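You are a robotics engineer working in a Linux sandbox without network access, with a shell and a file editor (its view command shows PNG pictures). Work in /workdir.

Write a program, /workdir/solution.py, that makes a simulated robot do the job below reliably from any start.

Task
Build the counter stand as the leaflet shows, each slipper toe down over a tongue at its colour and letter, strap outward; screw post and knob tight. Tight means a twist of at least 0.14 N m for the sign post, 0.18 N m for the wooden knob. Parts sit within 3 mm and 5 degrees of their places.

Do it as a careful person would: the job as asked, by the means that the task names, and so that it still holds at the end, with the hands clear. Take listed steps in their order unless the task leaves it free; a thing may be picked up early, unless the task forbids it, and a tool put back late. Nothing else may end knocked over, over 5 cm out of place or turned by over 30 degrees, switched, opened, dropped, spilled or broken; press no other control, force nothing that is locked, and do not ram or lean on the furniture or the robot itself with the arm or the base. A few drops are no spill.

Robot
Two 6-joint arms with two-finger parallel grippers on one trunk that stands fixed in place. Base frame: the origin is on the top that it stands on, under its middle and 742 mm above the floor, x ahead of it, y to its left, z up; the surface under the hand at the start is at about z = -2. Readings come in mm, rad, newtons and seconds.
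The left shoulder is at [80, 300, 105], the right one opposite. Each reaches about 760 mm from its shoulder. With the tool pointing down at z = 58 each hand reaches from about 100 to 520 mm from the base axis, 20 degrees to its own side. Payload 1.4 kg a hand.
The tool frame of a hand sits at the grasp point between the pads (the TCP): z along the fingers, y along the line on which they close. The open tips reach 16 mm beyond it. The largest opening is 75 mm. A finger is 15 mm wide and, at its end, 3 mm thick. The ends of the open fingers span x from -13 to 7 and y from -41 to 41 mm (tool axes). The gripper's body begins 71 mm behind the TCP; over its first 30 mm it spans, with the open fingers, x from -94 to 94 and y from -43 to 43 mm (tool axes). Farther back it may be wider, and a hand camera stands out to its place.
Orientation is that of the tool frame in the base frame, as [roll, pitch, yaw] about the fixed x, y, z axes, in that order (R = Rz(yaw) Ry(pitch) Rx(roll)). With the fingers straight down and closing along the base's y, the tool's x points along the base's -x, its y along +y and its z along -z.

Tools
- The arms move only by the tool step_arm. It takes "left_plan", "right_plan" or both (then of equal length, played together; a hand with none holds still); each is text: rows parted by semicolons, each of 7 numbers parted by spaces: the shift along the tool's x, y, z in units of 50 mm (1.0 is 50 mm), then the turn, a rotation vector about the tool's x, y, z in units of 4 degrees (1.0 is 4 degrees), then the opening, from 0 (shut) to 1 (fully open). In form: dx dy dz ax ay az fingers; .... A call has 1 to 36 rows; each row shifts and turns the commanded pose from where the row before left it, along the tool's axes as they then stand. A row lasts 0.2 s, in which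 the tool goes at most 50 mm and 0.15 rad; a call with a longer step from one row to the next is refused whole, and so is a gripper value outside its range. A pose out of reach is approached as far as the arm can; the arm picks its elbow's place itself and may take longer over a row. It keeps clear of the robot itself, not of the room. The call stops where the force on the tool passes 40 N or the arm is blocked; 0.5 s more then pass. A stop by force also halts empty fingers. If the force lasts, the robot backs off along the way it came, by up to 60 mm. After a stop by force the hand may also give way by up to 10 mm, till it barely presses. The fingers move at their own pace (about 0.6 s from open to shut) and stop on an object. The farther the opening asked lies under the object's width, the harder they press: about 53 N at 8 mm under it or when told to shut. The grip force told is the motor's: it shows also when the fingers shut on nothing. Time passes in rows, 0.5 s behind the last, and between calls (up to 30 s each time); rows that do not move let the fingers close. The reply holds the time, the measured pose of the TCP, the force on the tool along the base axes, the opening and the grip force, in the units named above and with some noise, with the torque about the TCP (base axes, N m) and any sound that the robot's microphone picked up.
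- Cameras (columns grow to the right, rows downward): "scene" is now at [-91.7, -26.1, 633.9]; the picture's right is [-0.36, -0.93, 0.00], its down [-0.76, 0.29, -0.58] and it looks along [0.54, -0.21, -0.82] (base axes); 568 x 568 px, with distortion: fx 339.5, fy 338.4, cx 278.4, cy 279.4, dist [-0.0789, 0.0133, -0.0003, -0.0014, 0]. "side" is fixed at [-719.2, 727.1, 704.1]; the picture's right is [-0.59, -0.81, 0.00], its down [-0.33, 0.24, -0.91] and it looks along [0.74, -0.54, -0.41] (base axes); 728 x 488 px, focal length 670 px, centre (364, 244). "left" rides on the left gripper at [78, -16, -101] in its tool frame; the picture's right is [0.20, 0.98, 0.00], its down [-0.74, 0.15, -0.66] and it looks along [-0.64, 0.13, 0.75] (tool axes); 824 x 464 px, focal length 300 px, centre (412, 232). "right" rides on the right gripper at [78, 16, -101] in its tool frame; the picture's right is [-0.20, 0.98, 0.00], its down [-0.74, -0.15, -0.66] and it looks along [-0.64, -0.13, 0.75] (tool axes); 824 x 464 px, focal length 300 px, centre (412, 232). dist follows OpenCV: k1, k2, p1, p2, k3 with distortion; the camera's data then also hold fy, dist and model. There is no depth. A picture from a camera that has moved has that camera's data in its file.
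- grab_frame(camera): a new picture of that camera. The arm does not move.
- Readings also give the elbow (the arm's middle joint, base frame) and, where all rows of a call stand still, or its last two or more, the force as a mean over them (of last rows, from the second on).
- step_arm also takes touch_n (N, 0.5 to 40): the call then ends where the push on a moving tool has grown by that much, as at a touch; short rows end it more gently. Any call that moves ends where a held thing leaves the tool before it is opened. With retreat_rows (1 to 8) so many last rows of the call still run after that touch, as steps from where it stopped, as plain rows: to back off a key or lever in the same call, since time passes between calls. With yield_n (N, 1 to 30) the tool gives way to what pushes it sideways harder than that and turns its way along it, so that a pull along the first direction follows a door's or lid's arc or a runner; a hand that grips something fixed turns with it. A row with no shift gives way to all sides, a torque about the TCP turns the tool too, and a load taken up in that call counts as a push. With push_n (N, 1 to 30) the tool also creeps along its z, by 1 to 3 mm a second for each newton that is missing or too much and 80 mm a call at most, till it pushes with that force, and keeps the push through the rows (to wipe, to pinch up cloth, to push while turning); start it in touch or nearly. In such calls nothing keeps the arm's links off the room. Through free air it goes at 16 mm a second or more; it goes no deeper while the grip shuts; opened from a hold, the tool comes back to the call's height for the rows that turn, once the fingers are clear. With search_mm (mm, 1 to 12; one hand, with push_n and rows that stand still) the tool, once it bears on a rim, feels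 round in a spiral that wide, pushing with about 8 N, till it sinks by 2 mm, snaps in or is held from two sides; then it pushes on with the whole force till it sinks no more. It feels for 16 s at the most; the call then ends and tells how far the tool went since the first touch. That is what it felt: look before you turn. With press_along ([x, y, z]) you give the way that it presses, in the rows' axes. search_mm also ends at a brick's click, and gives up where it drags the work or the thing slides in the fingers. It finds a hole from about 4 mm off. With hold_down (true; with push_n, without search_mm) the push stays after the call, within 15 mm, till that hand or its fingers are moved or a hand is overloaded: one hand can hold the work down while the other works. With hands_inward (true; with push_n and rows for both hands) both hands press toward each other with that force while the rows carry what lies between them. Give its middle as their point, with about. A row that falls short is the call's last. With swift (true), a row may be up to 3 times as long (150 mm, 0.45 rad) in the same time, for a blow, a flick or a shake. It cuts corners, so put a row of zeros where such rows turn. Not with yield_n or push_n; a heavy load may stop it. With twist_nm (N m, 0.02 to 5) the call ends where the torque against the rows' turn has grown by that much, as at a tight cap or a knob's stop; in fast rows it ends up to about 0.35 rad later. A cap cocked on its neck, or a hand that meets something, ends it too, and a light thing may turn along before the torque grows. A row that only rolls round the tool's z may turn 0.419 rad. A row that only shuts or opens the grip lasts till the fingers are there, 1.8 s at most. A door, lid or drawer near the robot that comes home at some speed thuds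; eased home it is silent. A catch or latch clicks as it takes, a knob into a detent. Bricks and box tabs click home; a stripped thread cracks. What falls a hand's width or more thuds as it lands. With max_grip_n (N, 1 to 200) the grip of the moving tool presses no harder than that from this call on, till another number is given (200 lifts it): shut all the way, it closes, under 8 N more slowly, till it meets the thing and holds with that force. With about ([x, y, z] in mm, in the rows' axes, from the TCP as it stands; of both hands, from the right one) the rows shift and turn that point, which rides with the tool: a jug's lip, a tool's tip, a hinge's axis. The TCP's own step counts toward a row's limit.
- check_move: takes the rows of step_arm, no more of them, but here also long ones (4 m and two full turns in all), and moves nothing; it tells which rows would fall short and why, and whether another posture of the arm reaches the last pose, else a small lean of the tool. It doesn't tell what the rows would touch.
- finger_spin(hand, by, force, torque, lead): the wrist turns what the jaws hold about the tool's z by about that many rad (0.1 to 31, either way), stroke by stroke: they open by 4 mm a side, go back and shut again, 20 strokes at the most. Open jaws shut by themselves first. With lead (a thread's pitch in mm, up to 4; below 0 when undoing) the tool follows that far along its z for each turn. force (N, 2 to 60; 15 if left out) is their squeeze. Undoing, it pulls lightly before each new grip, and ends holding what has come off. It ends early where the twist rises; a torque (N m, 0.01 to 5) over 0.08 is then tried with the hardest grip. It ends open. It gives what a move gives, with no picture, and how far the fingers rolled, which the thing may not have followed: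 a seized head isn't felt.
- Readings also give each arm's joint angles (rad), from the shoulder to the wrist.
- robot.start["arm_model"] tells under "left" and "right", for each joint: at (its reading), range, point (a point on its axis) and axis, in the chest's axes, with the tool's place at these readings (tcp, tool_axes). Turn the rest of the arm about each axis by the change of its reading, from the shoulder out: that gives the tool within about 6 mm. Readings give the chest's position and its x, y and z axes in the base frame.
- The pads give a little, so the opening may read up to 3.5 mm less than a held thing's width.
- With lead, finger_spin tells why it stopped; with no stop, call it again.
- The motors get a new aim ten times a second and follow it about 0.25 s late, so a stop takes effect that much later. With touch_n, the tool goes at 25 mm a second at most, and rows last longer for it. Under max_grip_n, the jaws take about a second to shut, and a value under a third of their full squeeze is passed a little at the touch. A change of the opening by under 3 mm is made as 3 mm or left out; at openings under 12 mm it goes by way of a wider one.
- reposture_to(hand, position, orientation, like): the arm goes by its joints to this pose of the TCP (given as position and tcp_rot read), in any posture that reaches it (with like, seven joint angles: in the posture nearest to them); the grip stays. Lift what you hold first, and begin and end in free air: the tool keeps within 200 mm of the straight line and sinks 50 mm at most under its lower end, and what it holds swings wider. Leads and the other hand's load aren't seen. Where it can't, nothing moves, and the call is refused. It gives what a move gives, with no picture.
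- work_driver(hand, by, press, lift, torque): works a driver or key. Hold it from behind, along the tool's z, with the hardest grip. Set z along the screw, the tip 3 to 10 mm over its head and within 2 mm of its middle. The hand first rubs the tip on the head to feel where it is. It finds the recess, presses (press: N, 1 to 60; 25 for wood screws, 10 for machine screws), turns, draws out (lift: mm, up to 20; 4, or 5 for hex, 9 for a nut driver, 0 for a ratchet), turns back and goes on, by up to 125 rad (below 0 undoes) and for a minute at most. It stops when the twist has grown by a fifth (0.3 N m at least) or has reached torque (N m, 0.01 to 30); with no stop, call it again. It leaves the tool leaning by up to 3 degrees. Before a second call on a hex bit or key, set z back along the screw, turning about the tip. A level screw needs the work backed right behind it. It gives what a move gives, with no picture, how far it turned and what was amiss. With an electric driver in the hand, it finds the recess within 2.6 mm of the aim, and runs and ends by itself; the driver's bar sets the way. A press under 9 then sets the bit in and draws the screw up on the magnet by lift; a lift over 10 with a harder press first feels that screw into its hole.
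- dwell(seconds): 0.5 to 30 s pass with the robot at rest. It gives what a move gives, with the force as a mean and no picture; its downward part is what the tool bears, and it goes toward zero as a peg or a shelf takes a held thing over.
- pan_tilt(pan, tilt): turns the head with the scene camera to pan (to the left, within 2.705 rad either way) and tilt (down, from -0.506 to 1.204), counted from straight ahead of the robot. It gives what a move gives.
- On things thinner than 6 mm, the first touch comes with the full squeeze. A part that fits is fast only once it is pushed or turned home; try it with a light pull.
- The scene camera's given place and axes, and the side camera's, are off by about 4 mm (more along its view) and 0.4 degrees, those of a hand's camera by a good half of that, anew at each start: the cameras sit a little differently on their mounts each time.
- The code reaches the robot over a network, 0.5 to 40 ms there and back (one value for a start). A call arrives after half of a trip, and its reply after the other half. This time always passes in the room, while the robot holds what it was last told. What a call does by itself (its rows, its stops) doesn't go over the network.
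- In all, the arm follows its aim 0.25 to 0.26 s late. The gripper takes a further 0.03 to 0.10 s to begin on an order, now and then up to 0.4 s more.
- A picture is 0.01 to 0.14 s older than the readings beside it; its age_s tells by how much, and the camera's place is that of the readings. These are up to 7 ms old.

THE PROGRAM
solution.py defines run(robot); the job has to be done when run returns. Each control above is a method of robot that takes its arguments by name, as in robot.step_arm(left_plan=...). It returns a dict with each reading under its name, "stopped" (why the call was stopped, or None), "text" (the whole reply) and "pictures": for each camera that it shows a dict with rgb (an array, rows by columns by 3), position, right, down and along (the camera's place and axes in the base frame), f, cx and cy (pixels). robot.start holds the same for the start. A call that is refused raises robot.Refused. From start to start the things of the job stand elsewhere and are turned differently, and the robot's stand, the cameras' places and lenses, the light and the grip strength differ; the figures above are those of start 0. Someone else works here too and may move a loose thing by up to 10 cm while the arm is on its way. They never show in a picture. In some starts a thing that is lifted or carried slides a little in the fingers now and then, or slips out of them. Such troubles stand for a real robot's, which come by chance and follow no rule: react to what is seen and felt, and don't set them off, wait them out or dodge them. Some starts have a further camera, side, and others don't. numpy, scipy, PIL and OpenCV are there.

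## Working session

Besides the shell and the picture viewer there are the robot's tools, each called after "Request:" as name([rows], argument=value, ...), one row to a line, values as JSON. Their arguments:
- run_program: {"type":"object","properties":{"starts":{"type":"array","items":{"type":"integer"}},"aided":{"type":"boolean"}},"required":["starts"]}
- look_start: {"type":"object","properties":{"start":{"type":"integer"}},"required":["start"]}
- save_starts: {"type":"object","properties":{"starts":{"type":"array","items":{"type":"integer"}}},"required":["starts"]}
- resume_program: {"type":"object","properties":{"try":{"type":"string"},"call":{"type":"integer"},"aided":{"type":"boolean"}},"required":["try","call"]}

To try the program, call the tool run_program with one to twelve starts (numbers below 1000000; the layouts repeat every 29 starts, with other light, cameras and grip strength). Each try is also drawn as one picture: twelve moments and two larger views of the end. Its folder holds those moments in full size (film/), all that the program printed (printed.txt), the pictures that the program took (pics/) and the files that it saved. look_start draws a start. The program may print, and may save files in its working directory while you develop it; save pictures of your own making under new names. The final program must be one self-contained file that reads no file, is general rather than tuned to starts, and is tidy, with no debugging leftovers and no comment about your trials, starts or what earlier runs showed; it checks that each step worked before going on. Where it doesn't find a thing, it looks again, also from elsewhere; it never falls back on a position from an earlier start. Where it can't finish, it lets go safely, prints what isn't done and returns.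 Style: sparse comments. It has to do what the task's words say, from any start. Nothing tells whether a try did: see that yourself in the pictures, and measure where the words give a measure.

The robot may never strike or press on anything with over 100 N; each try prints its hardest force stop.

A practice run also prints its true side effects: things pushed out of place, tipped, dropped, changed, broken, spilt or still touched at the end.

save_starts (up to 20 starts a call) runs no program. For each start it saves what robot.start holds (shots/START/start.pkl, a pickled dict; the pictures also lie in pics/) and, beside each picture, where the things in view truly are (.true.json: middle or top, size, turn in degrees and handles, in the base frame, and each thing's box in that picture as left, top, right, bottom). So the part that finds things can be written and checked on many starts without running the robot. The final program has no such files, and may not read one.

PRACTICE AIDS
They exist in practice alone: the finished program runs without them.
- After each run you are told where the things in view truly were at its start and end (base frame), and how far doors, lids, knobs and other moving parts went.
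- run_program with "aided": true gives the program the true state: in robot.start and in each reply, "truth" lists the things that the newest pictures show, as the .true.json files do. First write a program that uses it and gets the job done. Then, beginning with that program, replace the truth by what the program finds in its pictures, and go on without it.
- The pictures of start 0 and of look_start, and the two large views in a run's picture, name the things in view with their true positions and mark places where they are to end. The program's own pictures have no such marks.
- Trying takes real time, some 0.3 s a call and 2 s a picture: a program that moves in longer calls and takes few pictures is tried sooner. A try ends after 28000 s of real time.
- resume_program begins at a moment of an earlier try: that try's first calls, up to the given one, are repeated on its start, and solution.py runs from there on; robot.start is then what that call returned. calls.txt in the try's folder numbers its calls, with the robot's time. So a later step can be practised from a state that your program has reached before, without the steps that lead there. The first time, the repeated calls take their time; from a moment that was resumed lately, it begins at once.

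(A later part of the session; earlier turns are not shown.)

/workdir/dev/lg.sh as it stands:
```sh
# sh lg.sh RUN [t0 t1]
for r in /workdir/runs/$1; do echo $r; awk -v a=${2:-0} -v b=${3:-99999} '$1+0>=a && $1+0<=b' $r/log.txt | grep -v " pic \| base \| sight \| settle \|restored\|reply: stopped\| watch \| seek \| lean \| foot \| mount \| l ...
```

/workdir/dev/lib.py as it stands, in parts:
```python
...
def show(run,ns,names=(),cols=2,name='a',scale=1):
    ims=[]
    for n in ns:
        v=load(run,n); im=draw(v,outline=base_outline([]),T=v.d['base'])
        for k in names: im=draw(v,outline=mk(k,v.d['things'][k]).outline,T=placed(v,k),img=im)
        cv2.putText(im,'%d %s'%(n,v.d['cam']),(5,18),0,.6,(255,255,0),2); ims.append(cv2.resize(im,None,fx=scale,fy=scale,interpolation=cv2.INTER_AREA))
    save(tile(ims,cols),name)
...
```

```bash
cd /workdir/dev; cat arm.py
```

```text
# The arms: self-calibration on the base's labels, motion with the joints' friction allowed for, and looking.

class Trouble(Exception):
    pass


class Blocked(Trouble):
    pass


def note(*what):  # DEV
    pass  # DEV


def gravity_torque(chain, q):
    Rs, ps = chain.frames(q)
    roots = [chain.foot] + ps[:5]
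    masses = [(1, 1.47, [0, 0, -132]), (2, 0.98, [-125, 0, -6]), (3, 0.47, [-20, 0, 55]), (4, 0.4, [35, 0, 0]),
              (5, 0.7, [-86, 0, 41])]
    torque = np.zeros(np.shape(q))
    for k, mass, where in masses:
        p = ps[k] + Rs[k] @ np.array(where, float)
        for j in range(1, k + 1):
            d, a = p - roots[j], Rs[j][..., AXIS[j]]
            torque[..., j] += mass * 9.81e-3 * (d[..., 0] * a[..., 1] - d[..., 1] * a[..., 0])
    return torque


class Calibration:
    """Kalman filter over each arm's joint offsets, passing errors, camera mount, sag and stance, the base's pose, and
    the errors in the poses of the part in the hand and of one part at rest."""

    ARM = np.r_[0.015, 0.015, 0.02, 0.05, 0.04, 0.04, 8e-4, 1e-3, 1e-3, 1.2e-3, 1.5e-3, 1.5e-3, [0.1] * 3,
                1.6, 1.6, 3, [0.003] * 3, 0, 4e-4, 8e-4, 1.5e-3, 0, 0, 2, 2, 1.5, 0.007, 0.016, 0]
    OFFSET, PASSING, SHIFT, MOUNT, SAG, STANCE = map(slice, (0, 6, 12, 15, 21, 27), (6, 12, 15, 21, 27, 33))
    BASE, HELD, RESTING = slice(66, 70), slice(70, 76), slice(76, 82)

    def __init__(self):
        self.x, self.spread = np.zeros(82), np.r_[self.ARM, self.ARM, np.zeros(16)]
        self.P = np.diag(self.spread ** 2)

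    def part(self, arm, which, x=None):
        return (self.x if x is None else x)[arm.slot:][which]

    def base(self, x=None):
        x = (self.x if x is None else x)[self.BASE]
        return pose(rz(x[3]), x[:3])

    def reset(self, slot, cover, value=0):
        self.P[slot], self.P[:, slot] = 0, 0
        self.x[slot], self.P[slot, slot] = value, cover

    def set_base(self, T, spread):
        self.reset(self.BASE, np.diag(np.square(spread)), [*T[:3, 3], heading(T[:3, 0])])

    def moved(self, arm, amount):
        i, keep = arm.slot + np.r_[self.PASSING, self.SHIFT], np.exp(-amount / 0.5 - np.repeat([0.1, 0], [6, 3]))
        self.x[i] *= keep
        self.P[i] *= keep[:, None]
        self.P[:, i] *= keep
        self.P[i, i] += (1 - keep ** 2) * self.spread[i] ** 2

    def shake_base(self, far):
        self.P[self.BASE, self.BASE] += np.diag([far, far, 0, far / 130]) ** 2

    def distrust(self, arm):
        i = arm.slot + np.r_[self.SHIFT]
        self.spread[i] = 2.0
        self.P[i, i] += 25

    def slopes(self, predict, x):
        guess = inv(predict(x))
        return np.array([untwist(guess @ predict(x + d)) for d in np.eye(len(x)) * 1e-5]).T / 1e-5

    def doubt(self, predict):
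        J = self.slopes(predict, self.x)
        return J @ self.P @ J.T

    def update(self, predict, seen, fit, floor=0.0, gate=np.inf):
        noise = np.linalg.inv(fit.info + np.diag([1e-3] * 3 + [3.0] * 3))
        x, further, noise = self.x, noise @ fit.pull, noise + floor
        for _ in range(2):
            J = self.slopes(predict, x)
            miss = untwist(inv(predict(x)) @ seen) + further + J @ (x - self.x)
            S = np.linalg.inv(J @ self.P @ J.T + noise)
            K = self.P @ J.T @ S
            x = self.x + K @ miss
        self.surprise = miss @ S @ miss  # DEV
        if miss @ S @ miss > gate:
            return False
        A = np.eye(len(x)) - K @ J
        self.x, self.P = x, A @ self.P @ A.T + K @ noise @ K.T
        return True


class Drive:
    """Learns how far each joint stays off its aim: friction, which grows with the load, and a bias."""

    def __init__(self):
        self.x = np.array([[3.6, 4, 0.5, 7, 7.5, 6.8], [0, 1.05, 1.65, 2, 4, 0], [0] * 6, [0] * 6]).T * 1e-3
        spread = np.array([[1, 1.5, 1, 2, 1.5, 1.5], [0, 0.2, 0.3, 1, 2, 0], [0, 0.5, 0.9, 2, 2, 0], [1, 1.5, 1.5, 2, 1, 1]])
        self.P = np.array([np.diag(np.square(s * 1e-3)) for s in spread.T])

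    def lag(self, load):
        return self.x[:, 0] + self.x[:, 1] * np.abs(load)

    def bias(self, load):
        return self.x[:, 2] * load + self.x[:, 3]

    def learn(self, way, load, off):
        for j in np.flatnonzero(way):
            h, P = np.array([-way[j], -way[j] * abs(load[j]), load[j], 1]), self.P[j]
            P[3, 3] += 0.0004 ** 2
            gain = P @ h / (h @ P @ h + 0.003 ** 2)
            self.x[j] += gain * np.clip(off[j] - h @ self.x[j], -0.01, 0.01)
            P -= np.outer(gain, h @ P)


class Arm:
    SAG = np.array([0, 0.6, 0.5, 5.7, 3.0, 0]) * 1e-3
    PLAY = np.array([2.5, 0.6, 0.4, 0.4, 0.8, 0.6]) * 1e-3
    STIFFNESS = np.array([80, 80, 80, 10, 10, 10]) * 1e3

    def __init__(self, rig, name):
        self.rig, self.name, self.chain, self.motors = rig, name, Chain(name), Chain(name)
        self.slot, self.drive = 0 if name == "left" else len(Calibration.ARM), Drive()
        self.slack, self.held, self.cast, self.opening, self.barred = np.zeros(6), None, None, 75.0, []
        self.read(rig.robot.start)
        self.aim, self.last = self.reading.copy(), self.reading.copy()
        self.blank = View(rig.robot.start["pictures"][name])
        self.told_mount = inv(self.motors.fk(self.reading)) @ self.blank.told
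        self.set_limits()

    def read(self, reply):
        T = pose(Rot.from_euler("xyz", reply[self.name + "_tcp_rot"]).as_matrix(), reply[self.name + "_position"])
        s = self.motors.side
        q = (np.delete(reply[self.name + "_joint angles"], 2) - [0, 0, 0, 0, np.pi / 2, 0]) * [s, 1, 1, 1, -s, s]
        F, w = self.motors.fk(q), np.array([0.01, 0.01, 0.01, 1.5, 1.5, 1.5])
        J, miss = self.motors.jac(q) * w[:, None], np.r_[T[:3, 3] - F[:3, 3], rotvec(T[:3, :3] @ F[:3, :3].T)] * w
        self.reading = q + np.linalg.solve(J.T @ J + np.eye(6), J.T @ miss)
        self.load = gravity_torque(self.motors, self.reading)
        self.gap, self.squeeze = reply[self.name + "_finger_gap"], reply[self.name + "_finger_force"]
        self.force, self.torque = (np.array(reply[self.name + k]) for k in ("_contact_force", "_torque"))  # DEV

    def set_limits(self):
        offset = self.rig.cal.part(self, Calibration.OFFSET)
        self.chain.lo = self.motors.lo + np.maximum(offset, -0.02) + [0.02, 0.02, 0.2, 0.02, 0.02, 0.02]
        self.chain.hi = self.motors.hi + np.minimum(offset, 0.02) - 0.02

    def error(self, q, x=None, load=None):
        cal = self.rig.cal
        offset, passing, sag = (cal.part(self, which, x) for which in (cal.OFFSET, cal.PASSING, cal.SAG))
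        load = gravity_torque(self.motors, q) if load is None else load
        return offset + passing + (self.SAG + sag) * load + np.tanh(load / 0.05) * [0, 0, 0, 0, 0.0015, 0]

    def mount(self, x=None):
        return self.told_mount @ twist(self.rig.cal.part(self, Calibration.MOUNT, x))

    def stance(self, x=None):
        cal = self.rig.cal
        return shifted(twist(cal.part(self, cal.STANCE, x)), self.chain.foot + cal.part(self, cal.SHIFT, x))

    @property
    def q(self):
        return self.reading + self.slack + self.error(self.reading, None, self.load)

    def tool(self, x=None):
        T = self.motors.fk(self.reading + self.slack + self.error(self.reading, x, self.load))
        return self.stance(x) @ shifted(T, -self.chain.foot)

    T = property(tool)

    def camera(self, x=None):
        return self.tool(x) @ self.mount(x)

    @property
    def other(self):
        return self.rig.arms[self.name == "left"]

    def body(self):
        hand = hand_balls(max(self.gap, self.opening))
        return np.vstack([hand, self.held.balls(self.held.grip)]) if self.held else hand

    def balls(self, q=None):
        P, r = arm_balls(self.chain, self.q if q is None else q, self.body())
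        return P.reshape(-1, 3), np.resize(wary(r), P.size // 3)

    def space(self, hand=None, ignore=(), alone=False):
        solids = [s for name, group in self.rig.solids().items() if name not in ignore for s in group]
        solids.append(drum(pose(p=self.other.chain.foot), 60, -20, 170))
        return Space(self.chain, self.body() if hand is None else hand, solids, None if alone else self.other.balls(),
                     self.rig.floor, self.barred)

    def rows(self, aims):
        Ts = self.motors.fk(np.vstack([self.aim, aims]))
        rows = [np.r_[untwist(inv(a) @ b) / [50, 50, 50, 4 * DEG, 4 * DEG, 4 * DEG], self.opening / 75]
                for a, b in zip(Ts, Ts[1:])]
        return {self.name + "_plan": ";".join(" ".join("%.6f" % v for v in row) for row in rows)}

    def allowed(self, qs):
        """Ask the robot about these postures; one that it finds too near its body is shunned from then on."""
        qs = qs[::-1][::len(qs) // 36 + 1][::-1]
        rows = self.rows(np.clip(self.aims_for(qs), self.motors.lo, self.motors.hi))
        short = re.search(r"row (\d+): ([^;]*); short by", self.rig.robot.check_move(**rows)["text"])
        if short and "body" in short[2]:
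            self.barred.append(qs[int(short[1]) - 1])
        return not short

    def send(self, aims, rest=1, **options):
        """Play motor aims as rows; tells why the arm stopped, if it did."""
        aims = np.clip(np.reshape(aims, (-1, 6)), self.motors.lo, self.motors.hi)
        steps = [self.aim]
        for aim in aims:
            steps += self.split(steps[-1], aim)
        steps = steps[1:] + steps[-1:] * rest
        for i in range(0, len(steps), 36):
            part = np.array(steps[i:i + 36])
            reply = self.rig.call("step_arm", **self.rows(part), **options)
            stop = reply["stopped"] or ("out of reach" if "out of reach" in reply["text"] else None)
            self.aim = part[-1]
            if "commanded pose is now the measured" in reply["text"]:
                self.aim = self.reading.copy()
            elif stop:
                self.anchor()
            self.track(part[:0] if stop else part)
            if stop:
                note(self.name, stop)
                if self.held and "left the tool" in stop:
                    self.lose()
                return stop
        return None

    def let_go(self):
        thing, self.held = self.held, None
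        thing.T, thing.hand = thing.place, None
        thing.squash(np.eye(4), 1)
        return thing

    def lose(self):
        thing = self.let_go()
        thing.lost = True
        raise Trouble("the %s slipped out of the fingers" % thing.name)

    def split(self, a, b):
        far, turn = apart(*self.motors.fk(np.array([a, b])))
        return [b] if far < 49 and turn < 0.147 else self.split(a, (a + b) / 2) + self.split((a + b) / 2, b)

    def anchor(self):
        """Command the pose where the arm stands, since rows count from the commanded pose."""
        self.aim = np.clip(self.reading, self.motors.lo, self.motors.hi)
        T = self.motors.fk(self.aim)
        with suppress(self.rig.robot.Refused):
            self.rig.call("reposture_to", hand=self.name, position=T[:3, 3].tolist(),
                          orientation=Rot.from_matrix(T[:3, :3]).as_euler("xyz").tolist(),
                          like=list(self.rig.reply[self.name + "_joint angles"]))

    def yields(self, q, force, point):
        """How far the joints give under a force at a point of the tool."""
        return self.motors.jac(q).T @ np.r_[force, cross(self.motors.fk(q)[:3, :3] @ point, force)] / self.STIFFNESS

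    def droop(self, q):
        return self.yields(q, -self.held.weight * UP, at(self.held.grip, self.held.middle)) if self.held else np.zeros(6)

    def track(self, aims):
        amount, lag, bias = 0, 1.4 * self.drive.lag(self.load), self.drive.bias(self.load) + self.droop(self.reading)
        self.way = np.zeros(6)
        for aim in [*aims, None]:
            now = self.reading
            if aim is not None:
                aim = aim + bias
                now = np.clip(self.last, aim - lag, aim + lag)
                self.way = np.sign(aim - now) * (np.abs(aim - now) > 0.9 * lag)
            self.slack = np.clip(self.slack - (now - self.last), -self.PLAY, self.PLAY)
            amount += np.linalg.norm(now - self.last)
            self.last = now
        self.rig.cal.moved(self, amount)
        self.chain.stance = self.stance()

    def learn(self):
        """After a free move; a great miss means that the robot cut the rows short."""
        off, lag = self.reading - self.aim - self.droop(self.reading), 1.5 * self.drive.lag(self.load) + 0.003
        excess = off - np.clip(off, self.drive.bias(self.load) - lag, self.drive.bias(self.load) + lag)
        far, turn = apart(*self.motors.fk(np.array([self.reading, self.reading - excess])))
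        if far > 4 or turn > 0.02:
            note("DESYNC", self.name, off * 1000, far, turn)
            self.anchor()
        elif np.abs(excess).max() < 0.008:
            self.drive.learn(self.way, self.load, off)

    def aims_for(self, qs):
        """Motor aims that lead each joint by its friction, so that the links pass through qs."""
        qs = np.array(qs)
        before, loads = np.vstack([self.q, qs[:-1]]), gravity_torque(self.motors, qs)
        lags, biases = self.drive.lag(loads), self.drive.bias(loads) + [self.droop(q) for q in qs]
        lead, slack, aims = np.clip((self.aim + biases[0] - self.reading) / lags[0], -1, 1), self.slack, []
        for q, step, lag in zip(qs - self.error(qs, None, loads) - biases, qs - before, lags):
            share = np.clip(np.abs(step) / 0.0015, 0, 1)
            lead = lead + share * (np.sign(step) - lead)
            slack = slack + share * (-np.sign(step) * self.PLAY - slack)
            aims.append(q - slack + lead * lag)
        return np.array(aims)

    def follow(self, way, onward=()):
        qs, pace = [], 34 if self.held else 44
        for a, b in zip(way, way[1:]):
            Ts = self.chain.fk(np.linspace(a, b, 7))
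            length = 6 * max(max(d, t * 320) for d, t in map(apart, Ts, Ts[1:]))
            qs += [a + (b - a) * s for s in eased(max(length, travel(a, b) / 2), pace)]
        if not self.allowed(qs + list(onward)):
            return False
        if self.send(self.aims_for(qs)):
            raise Trouble("the %s arm was stopped on its way" % self.name)
        self.learn()
        return True

    def goto(self, q, onward=()):
        space = self.space()
        for margin, rounds in ((24, 100), (14, 200), (7, 400)):
            way = space.path(self.q, q, margin, rounds)
            if way and self.follow(way, onward):
                return
        raise Blocked("no clear way for the %s arm" % self.name)

    def through(self, Ts, forces=(), point=(0, 0, 0), trim=0, **options):
        """Pass through the poses, bearing with the forces at a point of the tool."""
        qs, room = self.chain.ik(np.array(Ts))
        if room.min() < -0.03:
            raise Trouble("out of the %s arm's reach" % self.name)
        aims = self.aims_for(qs) + trim
        for aim, q, force in zip(aims, qs, forces):
            aim += self.yields(q, force, point)
        if "twist_nm" in options:
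            # The twist is felt about the first row's axis, so that row carries no lead for friction.
            aims[0] = self.aim + (qs[1] - qs[0]) * 0.012 / apart(Ts[0], Ts[1])[1]
        return self.send(aims, **options)

    def line(self, T, pace=15.0):
        return self.trace([T], pace)

    def trace(self, Ts, pace, forces=None, point=(0, 0, 0), trim=0):
        Ts, forces = [self.T, *Ts], np.vstack([0 * UP, np.zeros((len(Ts), 3)) if forces is None else forces])
        ramps = np.linalg.norm(np.diff(forces, axis=0) * [4, 4, 1], axis=1)
        marks = np.cumsum([0] + [max(far, turn * 200, ramp, 1e-3) for (far, turn), ramp in zip(map(apart, Ts, Ts[1:]), ramps)])
        where = np.interp(eased(marks[-1], pace) * marks[-1], marks, np.arange(len(Ts))) - 1e-9
        forces = np.array([np.interp(where, np.arange(len(Ts)), f) for f in forces.T]).T
        return self.through([blend(Ts[int(s)], Ts[int(s) + 1], s % 1) for s in where], forces, point, trim)

    def settle(self, T, within, point, tries):
        """Come down to T again and again, allowing for the miss of the time before; gives that allowance."""
        goal, start = self.chain.ik(np.array([T, shifted(T, 4 * UP)]))[0]
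        way, load = np.where(goal > start, 1, -1), gravity_torque(self.motors, goal)
        lag = self.drive.lag(load)
        lead = plain = way * (lag + self.PLAY) - self.error(goal) - self.drive.bias(load) - self.droop(goal)
        for k in range(tries):
            wound = start + lead - way * (2.8 * lag + 2 * self.PLAY)
            first = start + lead - way * 0.5 * lag
            self.send([wound, wound, *(first + (goal + lead - first) * s for s in (0, 0.4, 0.7, 0.9, 1))])
            miss = at(self.T, point) - at(T, point)
            note("   settle", way, (goal - self.q) * 1000, (self.aim - self.reading) * 1000, miss)
            if np.linalg.norm(miss * [1, 1, 0.5]) < within:
                break
            lead = lead + (goal - self.q) * (1 if k == 0 else 0.6)
        return lead - plain

    def jaws(self, gap, rest=2, **options):
        self.opening = float(np.clip(gap, 0, 75))
        return self.send([], rest, **options)

    def grip(self, force, rows=3):
        """Soft things give as the fingers meet them, which may end the call early."""
        return self.jaws(0, rows, max_grip_n=force) and self.jaws(0, rows, max_grip_n=force)

    def look(self):
        pic = self.rig.robot.grab_frame(camera=self.name)["pictures"][self.name]
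        view = View(pic, self.cast)
        for hull in hand_hulls(self.chain.side, self.gap):
            view.hide(at(inv(self.mount()), hull))
        view.T, view.arm = self.camera(), self
        view.balls = arm_balls(self.other.chain, self.other.q, hand_balls(self.other.gap))
        self.rig.record(view, pic, self)  # DEV
        return view

    def fit_mount(self):
        view = self.look()
        view.hidden[:], view.T = False, np.eye(4)
        fit = Fit(finger_outline(self.chain.side, self.gap), view, inv(self.mount()), variance([3, 3, 3, 0.3, 0.3, 0.3]), 16)
        note(self.name, "mount", fit.share, fit.x)
        return fit.share > 0.6 and self.rig.cal.update(lambda x: inv(self.mount(x)), fit.T, fit)

    def viewpoints(self, points, near, far, low=40, high=90, toward=None, count=6000):
        """Postures from which all the points show in the hand's picture."""
        rng, middle = self.rig.rng, np.mean(points, 0)
        turn = rng.uniform(-np.pi, np.pi, count) if toward is None else toward[0] + toward[1] * rng.uniform(-1, 1, count)
        R = spin(2, turn) @ spin(1, (90 + rng.uniform(low, high, count)) * DEG) @ spin(2, rng.uniform(-np.pi, np.pi, count))
        C = np.tile(np.eye(4), (count, 1, 1))
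        C[:, :3, 3] = middle - R[:, :, 2] * rng.uniform(near, far, (count, 1))
        C[:, :3, :3] = R @ spin(1, rng.uniform(-0.5, 0.5, count)) @ spin(0, rng.uniform(-0.5, -0.1, count))
        q, room = self.chain.ik(C @ inv(self.mount()))
        q, C = q[room > 0.05], C[room > 0.05]
        ok = self.frames(points, C)
        return q[ok], C[ok]

    def frames(self, points, C=None):
        C = self.camera() if C is None else C
        self.blank.hidden[:] = False
        for hull in hand_hulls(self.chain.side, self.gap):
            self.blank.hide(at(inv(self.mount()), hull), 8)
        P = (points - C[..., None, :3, 3]) @ C[..., :3, :3]
        return (self.blank.shows(self.blank.pixels(P), 12) & (P[..., 2] > 50)).all(-1)

    def take_best(self, q, cost, margin):
        space, order = self.space(), np.argsort(cost)[:2000]
        for i in range(0, len(order), 40):
            some = q[order[i:i + 40]]
            for goal in some[space.clearance(some) > margin][:1]:
                way = space.path(self.q, goal, min(margin, 22), 80)
                if way and self.follow(way):
                    return True
        return False

    def fold(self):
        lifted, folded = self.q, self.parked()
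        lifted[1], folded[0] = -0.1, lifted[0]
        self.follow([self.q, lifted, folded, self.parked()])

    def park(self, postures=()):
        """Fold up and outward, leaning farther out where the other arm would come near in these postures."""
        q, space = self.parked() + np.outer([0, 0.4, 0.75], [0, 1, -1, 0, 0, 0]), self.space()
        space.other = self.other.balls(np.vstack([self.other.q, np.reshape(postures, (-1, 6))]))
        q = q[np.argmax(space.clearance(q, 30))]
        if travel(self.q, q) > 30:
            self.goto(q)

    def parked(self):
        return np.array([-self.chain.side * 1.2, -0.5, 1.5, 1.2, 0, 0])


def eased(length, pace, ramp=2):
    """Shares of a way, in steps of at most pace, with a gentle start and end."""
    for n in range(1, 400):
        k = np.arange(n)
        speed = np.minimum(np.minimum((k + 1) / ramp, ((n - k) / 4) ** 1.4), 1)
        if speed.sum() * pace >= length:
            break
    return np.cumsum(speed) / speed.sum()


class Rig:
    def __init__(self, robot):
        self.robot, self.cal, self.rng = robot, Calibration(), np.random.default_rng(1)
        self.arms = [Arm(self, "left"), Arm(self, "right")]
        self.reply, self.free_slots, self.resting, self.head = robot.start, list(range(6)), None, np.eye(4)
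        self.table, self.backdrops = None, []
        self.cal.set_base(pose(p=[2000, 0, BASE_H]), [1] * 4)
        tongues = [Tongue("tongue %d" % (k + 1)) for k in range(6)]
        slippers = [Slipper("%s slipper %d" % (colour, k % 2 + 1), colour) for k, (colour, _) in enumerate(PLACES)]
        self.things = {t.name: t for t in [Rack(tongues), *tongues, *slippers, Sign(), Post(), Knob(), Leaflet()]}
        self.fixed = {"mast": [drum(pose(), 62, -20, 130), drum(pose(p=[-45, 0, 0]), 65, 130, 800)],
                      "plates": [box(pose(p=[61, y, 0]), [43, 80, 18]) for y in (-265, 265)],
                      "feet": [box(pose(p=[65, y, 0]), [33, 100, 55]) for y in (-300, 300)]}

    @property
    def floor(self):
        return self.cal.base()[2, 3] - BASE_H

    def record(self, *a):  # DEV
        pass  # DEV

    def call(self, name, **arguments):
        self.reply = getattr(self.robot, name)(**arguments)
        for arm in self.arms:
            arm.read(self.reply)
        return self.reply

    def solids(self):
        out = dict(self.fixed, base=[drum(self.cal.base(), BASE_R, -BASE_H, 0)])
        out.update({name: t.solids(t.T) for name, t in self.things.items() if t.T is not None and not t.hand})
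        return out

    def visible(self, eye, P, balls, names, colour=None):
        """Which points are neither behind something else nor in front of something of the same colour."""
        D = P - eye
        ok = np.ones(len(P), bool)
        groups = [(t.name, t.colour, t.solids(t.place)) for t in self.things.values() if t.T is not None and not t.lost]
        for owner, shade, solids in groups + [("base", None, [drum(self.cal.base(), BASE_R, -BASE_H, 0)])]:
            alike = colour is not None and (shade == colour or {shade, colour} == {"wood", "orange"})
            for solid in solids * (owner not in names):
                ok &= ray_entry(solid, eye, D, 1.0 if shade else -1.0) > (9 if alike else 1)
        C, r = balls[0] - eye, balls[1] + 1
        t = np.clip(D @ C.T / (D * D).sum(1)[:, None], 0, 1)
        return ok & ((C * C).sum(1) - 2 * t * (D @ C.T) + t * t * (D * D).sum(1)[:, None] > r * r).all(1)

    def screened(self, outline, T, view, names, colour):
        def seen(eye):
            groups = outline(eye)
            ok = self.visible(view.T[:3, 3], at(T, np.vstack([g[1] for g in groups])), view.balls, names, colour)
            parts = np.split(ok, np.cumsum([len(g[1]) for g in groups]))
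            return [(g[0], *(a[k] for a in g[1:])) for g, k in zip(groups, parts) if k.any()]
        return seen

    def fit(self, thing, view, guess, prior, reach=6):
        names = [t.name for t in (thing, *thing.seats)]
        return Fit(self.screened(thing.outline, guess, view, names, thing.colour), view, guess, prior, reach)

    def loosen(self, thing, spread, pivot=np.eye(4)):
        """Take the thing's pose as unsure: about the TCP if it is held, else about pivot."""
        if thing.hand:
            self.cal.reset(self.cal.HELD, variance(spread, inv(thing.grip)))
        else:
            self.cal.reset(self.cal.RESTING, variance(spread, pivot))
            self.resting = thing

    def update(self, view, place, fit, floor=0.0, gate=60):
        cal, before = self.cal, inv(self.cal.base())
        ok = cal.update(lambda x: inv(view.arm.camera(x)) @ place(x), inv(view.T) @ fit.T, fit, floor, gate)
        for arm in self.arms:
            arm.chain.stance = arm.stance()
            if arm.held:
                arm.held.grip = arm.held.grip @ twist(cal.x[cal.HELD])
        for thing in self.things.values():
            if thing.mounted:
                thing.T = cal.base() @ before @ thing.T
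        if self.resting:
            self.resting.T = self.resting.T @ twist(cal.x[cal.RESTING])
        cal.x[cal.HELD] = cal.x[cal.RESTING] = 0
        return ok

    def sight(self, thing, view, share=0.5):
        """Correct the poses of a loosened thing and of the arms by a picture from a hand that has not moved since."""
        cal, arm = self.cal, view.arm

        def place(x):
            if thing.hand:
                return thing.hand.tool(x) @ thing.grip @ twist(x[cal.HELD])
            return (cal.base(x) @ inv(cal.base()) @ thing.T if thing.mounted else thing.T) @ twist(x[cal.RESTING])

        view.T = arm.camera()
        prior = cal.doubt(lambda x: inv(arm.camera(x)) @ place(x)) + thing.vagueness
        floor = thing.vagueness + (variance([1, 0, 1, 0, 3, 0], inv(thing.grip)) if thing.soft and arm is thing.hand else 0)
        trials = [view.project(at(thing.place @ twist(d), thing.cloud[:, :3]))
                  for d in (0 * prior[0], *np.linalg.cholesky(prior).T)]
        reach = 2 + 2 * np.sqrt(np.square(trials[1:] - trials[0]).sum((0, 2)))[view.shows(trials[0])].max(initial=2)
        fit = self.fit(thing, view, thing.place, 2 * prior, min(reach, 16))
        fit.ok = fit.met > 12 and fit.share > share and self.update(view, place, fit, floor)
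        note("  sight", thing.name, arm.name, fit.ok, fit.shown, fit.share, round(reach), fit.x * [1, 1, 1, 57, 57, 57, 1], cal.surprise)
        return fit

    def sight_base(self, view, rough=False):
        guess, view.T = self.cal.base(), view.arm.camera()
        if rough:
            if self.free_slots:
                planes, turns = [shifted(guess, z * UP) for z in range(-30, 31, 15)], np.array([-5, 0, 5]) * DEG
                guess = max((seek_base(view, T, 110, turns) for T in planes), key=lambda found: found[0])[1]
            outline = self.screened(base_outline([]), self.cal.base(), view, ["base"], None)
            fits = [Fit(outline, view, guess, variance([20, 20, 20, 5, 5, 5]), reach) for reach in (12, 24)]
            guess = max(fits, key=lambda fit: fit.met).T
        prior = variance([5, 5, 5, 1, 1, 1] if rough else [2, 2, 2, 0.3, 0.3, 0.3])
        fit = Fit(self.screened(base_outline(self.free_slots), self.cal.base(), view, ["base"], None), view, guess, prior, 4)
        floor = variance([0.08] * 3 + [0.03] * 3)
        ok = fit.met > 25 and fit.share > 0.6 and self.update(view, self.cal.base, fit, floor, 45)
        if not ok and fit.shown > 60 and not rough:
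            return self.sight_base(view, True)
        for far in (1, 30):
            if not ok and fit.met > 60 and fit.share > (0.68 if far == 1 else 0.8):
                self.cal.distrust(view.arm)
                self.cal.shake_base(far)
                ok = self.update(view, self.cal.base, fit, floor, 45)
        note("  base", view.arm.name, ok, round(fit.met), fit.share, fit.x * [1, 1, 1, 57, 57, 57, 1], getattr(self.cal, "surprise", 0))
        return ok

    def observe(self, arms, *things):
        """Look through the hands' cameras; tells for each thing whether it showed about where it was expected."""
        views = [arm.look() for arm in arms]
        for view in views:
            self.sight_base(view)
        return [any([self.sight(thing, view).ok for view in views]) for thing in things]

    def calibrate(self, arm, count=6):
        points, used = at(self.cal.base(), ring(70, 0, 6)[0]), []
        for _ in range(count + 4):
            q, C = arm.viewpoints(points, 190, 420, 25, 90, count=20000)
            away = C[:, :3, 3] - self.cal.base()[:3, 3]
            cost = np.linalg.norm(away, axis=1) + 0.5 * np.hypot(away[:, 0], away[:, 1]) + 0.1 * travel(q, arm.q)
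            if used:
                cost -= 130 * np.min([np.linalg.norm((q - u) * [1, 1.5, 1.5, 1, 1, 0.7], axis=1) for u in used], 0)
            if arm.take_best(q, cost, 45 if len(used) < 2 else 30) and self.sight_base(arm.look(), True):
                used.append(arm.q)
            if len(used) == count:
                break
        arm.set_limits()
        if len(used) < 3:
            raise Trouble("the %s hand's camera does not find the base" % arm.name)
```

```bash
cd /workdir/dev; python3 -c "
from lib import *
show('045_start152',[619,620,635,636],['post'],scale=0.9)
"
```

```text
(no output)
```

View /workdir/v/a.jpg

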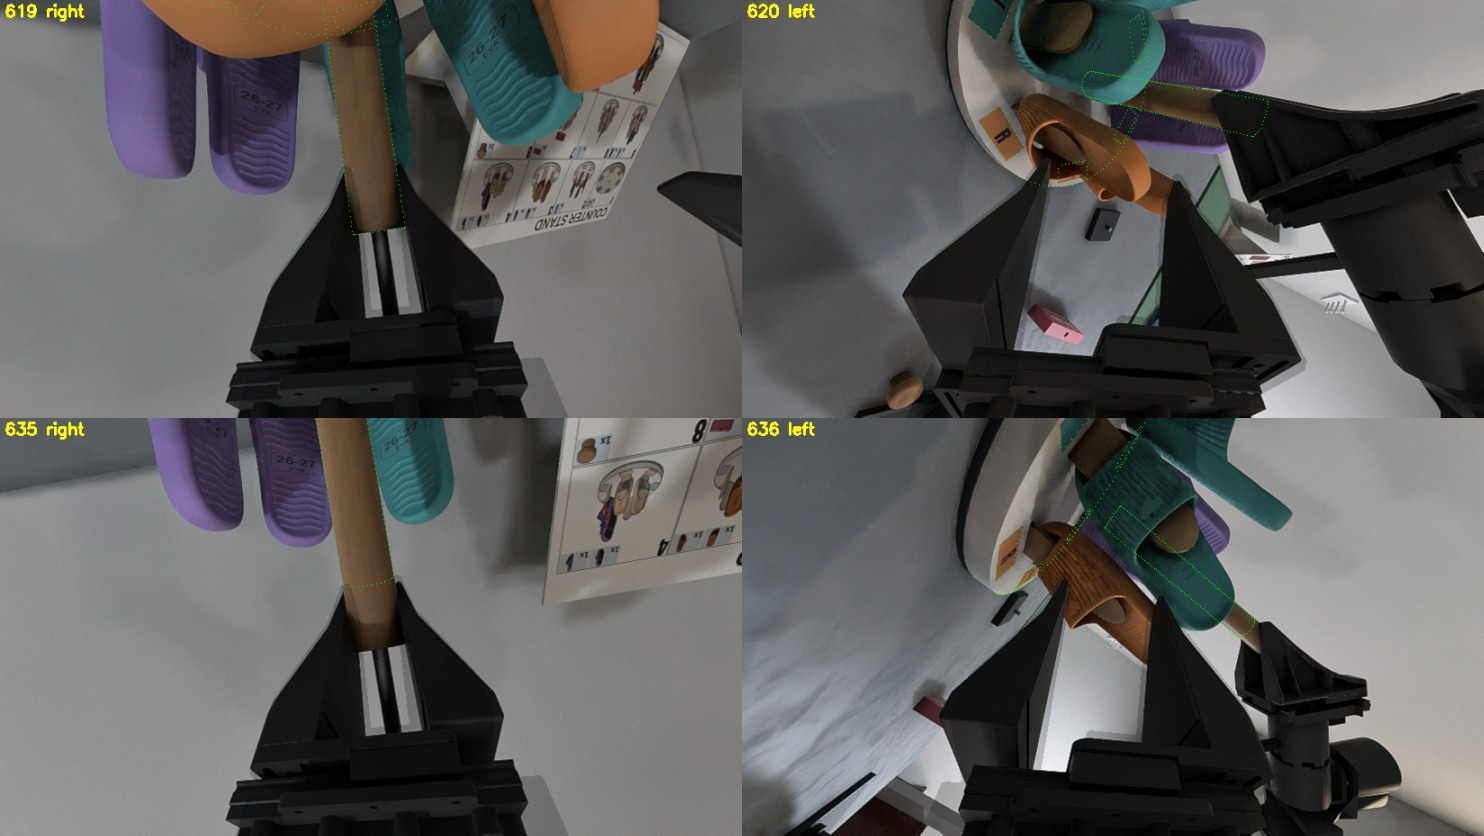

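```bash
cd /workdir; for r in runs/04[3-5]*; do echo -n "$(basename $r): "; grep " thread -" $r/log.txt | awk '{printf "%s/%s/%s  ", $3+0,$4,$5}'; echo; done; echo; grep -c SLID runs/04[45]*/log.txt | sed 's,runs/,,; s,/log.txt,,' | tr '\n' ' '; cd dev; sh lg.sh 045_start140 1130 2000 | grep -v "feel\|stroke" | cut -c1-110 | head -110
```

```text
043_start100: -108/-0.95/0.68  -78/-0.74/1.33  
043_start101: -114/-1.09/0.83  -72/-0.83/0.72  
043_start102: -114/-0.51/0.47  -108/-0.66/0.54  
043_start106: -18/-0.97/0.59  -42/-0.62/0.88  
043_start107: -78/-0.63/0.51  -42/-0.20/0.77  
043_start109: -6/-0.55/0.25  -54/-0.81/0.76  
043_start112: -120/-0.33/0.55  -54/-0.47/0.48  
043_start90: -120/-1.43/0.32  -54/-0.76/0.62  
043_start94: -66/-1.08/0.73  -108/-1.31/0.03  
043_start98: -114/-0.99/0.94  -48/-0.79/0.98  
044_start116: -18/-1.06/0.60  -78/-0.86/0.71  
044_start117: 
044_start118: -120/-1.22/0.62  -78/-1.46/1.04  
044_start120: -18/-0.88/0.61  -78/-0.68/0.07  
044_start121: -108/-1.48/1.02  
044_start122: -54/-1.22/1.01  -72/-0.61/0.77  
044_start124: -78/-0.73/0.80  
044_start125: -78/-0.81/0.32  -54/-0.73/0.56  
044_start126: -6/-0.96/7.30  -6/-0.75/0.65  -36/-0.69/0.42  
044_start128: -114/-1.41/0.71  -78/-0.90/1.01  
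044_start132: -90/-1.26/0.31  -84/-0.17/0.38  
044_start133: -90/-0.82/0.62  -54/-0.77/0.51  
045_start134: -120/-0.97/0.67  -78/-0.94/0.79  
045_start136: -78/-0.74/0.69  -42/0.39/0.72  
045_start137: -108/-0.77/0.93  -42/-0.18/0.77  
045_start139: -120/-0.88/0.67  -78/-0.52/0.72  
045_start140: -120/-0.87/0.30  -84/-1.00/1.09  
045_start142: -114/-0.94/0.69  -48/-0.32/0.80  
045_start143: -90/-0.70/0.73  -42/-0.30/0.58  
045_start144: -114/-0.64/0.81  -84/-0.82/0.72  
045_start146: -6/-0.84/0.76  -48/-0.94/0.33  
045_start148: -18/-0.86/0.91  -54/-0.91/0.67  
045_start152: -66/-2.29/6.52  -66/-1.23/5.28  -66/-1.22/7.20  -66/-1.61/6.23  
045_start162: -30/-1.23/0.47  -54/-0.50/0.49  

044_start116:1 044_start117:0 044_start118:0 044_start120:0 044_start121:1 044_start122:0 044_start124:2 044_start125:0 044_start126:0 044_start128:3 044_start132:0 044_start133:0 045_start134:1 045_start136:0 045_start137:5 045_start139:1 045_start140:0 045_start142:0 045_start143:5 045_start144:0 045_start146:0 045_start148:1 045_start152:13 045_start162:0 /workdir/runs/045_start140
1143.4 closed 23.70 25 55.00 [-1.4 1.9 -2.4] [-3.6 0.2 -0.4 -0.1 -0.4 -0.3]
1168.6 seat 0 [-0.8 0.5 -6.6] [3.7 -3.1 3.1]
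1168.6 seated? [1.2 0.6 -6.5]
1170.4 swung
1172.4 thread 6.00 -0.91 3.54 [-1.7 2.2 -2.7]
1182.3 seat 0 [-0.0 0.9 -6.4] [4.7 -1.8 1.1]
1182.3 seated? [1.0 1.0 -6.4]
1184.1 swung
1186.0 thread 6.00 -0.88 5.30 [-1.3 3.0 -4.1]
1199.7 seat 0 [-1.1 -1.1 -6.7] [2.9 -2.3 2.5]
1199.7 seated? [0.5 -0.3 -6.7]
1201.5 swung
1203.4 thread 6.00 -0.79 5.81 [-2.0 2.1 -3.7]
1219.5 seat 0 [0.9 -1.9 -0.2] [0.9 -2.3 4.1]
1230.4 seat 1 [3.2 -1.3 -0.5] [0.5 -2.8 4.4]
1239.2 seat 2 [0.78 -0.13 -0.66] [-0.2 -0.2 2.4]
1252.2 seat 3 [2.1 1.7 -7.2] [-1.8 -1.4 1.3]
1252.2 seated? [2.4 2.2 -7.3]
1253.8 swung
1255.7 thread 6.00 -0.91 4.75 [-1.3 3.7 -3.8]
1257.2 CHECKPOINT 737 
1257.2 TROUBLE the thread of the post does not catch
1257.2 PASS post to right 268 [0.0 0.0 100.0] [-0.00 -1.00 -0.00] 25 8.91 10.40
1285.9 closed 24.00 25 55.30 [1.2 1.2 -0.8] [0.1 0.3 1.0 -0.2 0.1 0.2]
1289.2 PASS post to left 33 [0.0 0.0 174.0] [-0.61 0.35 -0.71] 25 4.68 6.13
1312.4 closed 24.00 25 55.00 [0.9 0.7 -2.1] [0.08 0.24 -0.79 0.20 0.00 -0.14]
1350.9 seat 0 [-2.1 -0.0 -0.2] [1.5 -2.8 4.3]
1366.0 seat 1 [0.8 1.2 -0.1] [1.5 -1.4 3.1]
1381.2 seat 2 [-0.68 -0.95 0.06] [1.5 -3.2 5.8]
1396.4 seat 3 [-0.8 2.6 0.1] [1.8 -3.5 4.7]
1411.7 seat 4 [-0.4 -2.1 0.0] [1.3 -4.0 5.9]
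1420.5 seat 5 [2.5 2.6 0.4] [1.7 -2.8 4.5]
1435.6 seat 6 [-0.68 0.67 -0.04] [1.4 -1.2 4.4]
1444.5 seat 7 [2.0 -0.9 -0.1] [1.8 -3.9 6.1]
1455.5 seat 8 [-1.4 3.4 0.1] [0.6 -2.9 3.5]
1468.4 seat 9 [0.3 -1.1 -0.1] [2.6 -1.6 4.8]
1477.3 seat 10 [1.7 0.7 -0.2] [1.2 -1.2 2.9]
1486.1 seat 11 [-1.7 -1.0 -0.1] [0.0 -0.4 1.9]
1486.1 CHECKPOINT 869 
1486.1 TROUBLE the post does not go onto its pin
1486.1 PUT DOWN post [416.6 -94.8 -2.8] 1 4.67
1519.8 TAKE post left grasp 121 [0.0 0.0 174.0] [0.50 -0.50 -0.71] 25 cost 1.91 0.00
1530.1 closed 24.00 25 54.90 [0.9 -1.0 -2.7] [-0.84 -0.65 0.16 0.09 -0.08 0.05]
1556.5 seat 0 [-0.5 -3.3 0.0] [2.3 -1.6 4.5]
1565.4 seat 1 [1.8 -1.6 -0.2] [1.5 -1.6 2.6]
1578.5 seat 2 [1.4 -1.8 -0.0] [1.6 -4.1 5.8]
1593.7 seat 3 [1.7 -1.0 0.1] [1.6 -2.7 5.7]
1604.5 seat 4 [-0.7 -2.9 0.3] [1.4 -1.5 5.2]
1615.5 seat 5 [2.8 -2.6 0.0] [1.4 -1.9 4.8]
1624.3 seat 6 [2.8 -4.7 -0.0] [0.8 -2.8 4.2]
1639.6 seat 7 [-1.7 -1.3 0.4] [1.7 -1.6 4.5]
1652.7 seat 8 [-0.2 -5.4 0.2] [1.8 -3.0 4.3]
1661.5 seat 9 [3.4 -0.6 0.1] [1.6 -4.3 3.7]
1672.7 seat 10 [1.3 -2.0 -0.0] [-1.4 0.2 1.1]
1688.0 seat 11 [3.8 -1.4 0.0] [1.1 -2.0 3.5]
1688.0 CHECKPOINT 987 
1688.0 TROUBLE the post does not go onto its pin
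1701.0 seat 0 [2.2 -2.4 -0.1] [1.6 -2.4 4.8]
1712.2 seat 1 [3.9 0.2 -0.1] [1.8 -2.9 4.1]
1723.1 seat 2 [0.8 -1.2 -0.3] [-0.6 -2.3 2.1]
1738.4 seat 3 [1.0 -3.9 -0.2] [1.2 -1.4 1.7]
1749.3 seat 4 [1.8 -0.1 -0.1] [1.0 -3.7 3.8]
1758.4 seat 5 [0.5 -3.2 -0.4] [1.4 -2.9 3.5]
1769.6 seat 6 [1.9 -2.7 -0.6] [-1.0 -1.4 0.7]
1782.7 seat 7 [-0.35 -0.60 -0.01] [0.9 -2.5 3.8]
1797.8 seat 8 [1.9 -2.6 -0.6] [1.4 -4.1 4.6]
1813.0 seat 9 [3.2 1.6 -0.3] [1.0 -1.8 2.8]
1828.2 seat 10 [1.2 -3.3 -0.2] [0.1 -2.0 2.8]
1843.7 seat 11 [3.3 -2.4 -0.7] [-0.2 -1.5 2.2]
1843.7 CHECKPOINT 1085 
1843.7 TROUBLE the post does not go onto its pin
1843.7 PUT DOWN post [413.1 -109.5 -2.7] 1 4.57
1874.2 TAKE post left grasp 121 [0.0 0.0 174.0] [0.50 -0.50 -0.71] 25 cost 1.91 0.00
1885.3 closed 24.00 25 54.90 [5.1 -1.1 -2.1] [2.6 -0.8 -1.1 0.2 0.6 -0.1]
1915.2 seat 0 [-0.4 0.3 -6.2] [3.5 -2.6 2.0]
1915.2 seated? [-0.1 0.7 -6.2]
1921.0 swung
1923.0 thread -120.00 -0.87 0.30 [-7.5 -4.0 -11.6]
1931.7 SCREW left [-0.71 0.00 -0.71] -0.71 -36.00 -168.00 -85.50 5.50
```

```bash
cd /workdir/dev; grep -n "def agreement" -A22 see.py; grep -n "def evidence" -A26 scout.py; grep -n "^class Fit" -A95 vis.py
```

```text
72:def agreement(view, thing, T, evidence, slide=0):
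73-    """How well the silhouette covers the evidence when it may slide by so many pixels, and the pose where it does."""
74-    weights, lo = stencil(view, thing, T)
75-    size = np.array(weights.shape[::-1]) + 2 * slide
76-    window = cv2.warpAffine(evidence, np.column_stack([np.eye(2), slide - lo]), tuple(size.tolist()), flags=cv2.INTER_NEAREST)
77-    _, peak, _, where = cv2.minMaxLoc(cv2.matchTemplate(window, weights, cv2.TM_CCORR))
78-    middle = at(T, thing.middle)
79-    return peak, shifted(T, view.on_level(view.project(middle) + where - slide, middle[2])[0] - middle)
80-
81-
82-def guesses(view, thing, evidence, rests, level):
83-    """Poses at which the thing would explain a patch of its colour, best first."""
84-    stats, middles = cv2.connectedComponentsWithStats(cv2.medianBlur((evidence > 0.2).astype(np.uint8), 3))[2:]
85-    found = []
86-    for k in 1 + np.argsort(-stats[1:, 4])[:8]:
87-        p = view.on_level(middles[k], level(np.zeros(3)) + 20)[0]
88-        for rest in rests:
89-            z = level(p) + at(rest, thing.middle)[2]
90-            spot = view.on_level(middles[k], z)[0]
91-            for turn in np.arange(0, 1 if thing.swings and abs(rest[2, 2]) > 0.99 else 360, 12) * DEG:
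92-                T = pose(rz(turn) @ rest[:3, :3], spot) @ pose(p=-thing.middle)
93-                weights = stencil(view, thing, T)[0]
94-                if stats[k, 4] < 0.1 * (weights > 0).sum():
22:    def evidence(self, view, thing):
23-        """For each pixel, how much it speaks for or against the thing; other things and the robot tell nothing."""
24-        rig, known = self.rig, view.hidden.astype(np.uint8)
25-        others = [t for t in rig.things.values() if t.T is not None and not t.lost and t is not thing]
26-        hulls = [at(t.place, P) for t in others if t not in thing.seats for _, P in t.pieces[:3]]
27-        hulls += [at(rig.cal.base(), patch(k, 94, 118, 24, 5)[0]) for k in range(6) if thing.colour in (PLACES[k][0], "wood")]
28-        for C in (at(inv(view.T), P) for P in hulls):
29-            view.hide(C, 2, known)
30-        C, radii = at(inv(view.T), view.balls[0]), view.balls[1]
31-        for uv, c, r in zip(view.pixels(C), C, radii):
32-            if c[2] > 60 and np.abs(uv).max() < 2000:
33-                cv2.circle(known, uv.astype(int).tolist(), int(view.f[0] * r / c[2]), 1, -1)
34-        spots = view.on_level(np.mgrid[0:view.w:8, 0:view.h:8].T, rig.floor + 20)
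35-        far = np.min([np.linalg.norm(spots - arm.chain.foot, axis=1) for arm in rig.arms], 0)
36-        near = far < 800 + 1.6 * thing.points[:, 2].max()
37-        near = 1 if thing.hand else cv2.resize(near.reshape(-(-view.h // 8), -1).astype(np.float32), (view.w, view.h))
38-        return np.where(known, 0, 2 * view.map(thing.colour) * near - 1).astype(np.float32)
39-
40-    def seek(self, thing, view, around=None):
41-        """The best fit of the thing anywhere in the picture, or within around of its last place; None if it isn't there."""
42-        evidence, tried, fits = self.evidence(view, thing), [], []
43-        if around:
44-            half = around + np.ptp(thing.points, axis=0).max() / 2
45-            uv = view.project(at(thing.T, thing.middle) + corners([-half] * 3, [half] * 3))
46-            (u0, v0), (u1, v1) = np.clip([uv.min(0), uv.max(0)], 0, 9999).astype(int)
47-            window, evidence = evidence[v0:v1, u0:u1], np.minimum(evidence, 0)
48-            evidence[v0:v1, u0:u1] = window
139:class Fit:
140-    """Pose of a model whose outline best meets the picture's edges; prior is the covariance of the first guess."""
141-
142-    def __init__(self, outline, view, guess, prior, reach=8):
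143-        stiff = np.diag([0] * 6 + [1 / 0.4 ** 2])
144-        stiff[:6, :6] = np.linalg.inv(prior + variance([0.01] * 6))
145-        nudge = np.array([1e-2] * 3 + [1e-4] * 3 + [1e-2])
146-        x, M = np.zeros(7), inv(view.T) @ guess
147-
148-        def misses(x):
149-            return ((view.pixels(at(M @ twist(x), P)) - hit) * n).sum(1) + x[6]
150-
151-        for reach in [r for r in (24, 16, 10, 6, 4, 3, 2) if r <= max(reach * 1.3, 3)]:
152-            P, hit, n, self.shown = match_edges(view, M @ twist(x), outline, reach)
153-            for scale in (0.8, 0.4, 0.3):
154-                r = misses(x)
155-                J = np.array([(misses(x + d) - r) / e for d, e in zip(np.diag(nudge), nudge)]).T
156-                w = 1 / (1 + (r / max(scale * reach, 0.6)) ** 2) ** 2 / max(1.0, 0.5 * reach) ** 2
157-                H = J.T @ (J * w[:, None]) + stiff
158-                x = x - np.linalg.solve(H, J.T @ (w * r) + stiff @ x)
159-        self.x, self.hits = x, hit  # DEV
160-        self.T = guess @ twist(x)
161-        self.info, self.pull = np.linalg.inv(np.linalg.inv(H)[:6, :6]) - stiff[:6, :6], (stiff @ x)[:6]
162-        self.met = float(np.exp(-0.5 * (misses(x) / 1.2) ** 2).sum())
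163-        self.share = self.met / max(self.shown, 1)
164-        self.sharp = float(np.exp(-0.5 * (misses(x) / 0.6) ** 2).sum()) / max(self.shown, 1)
```

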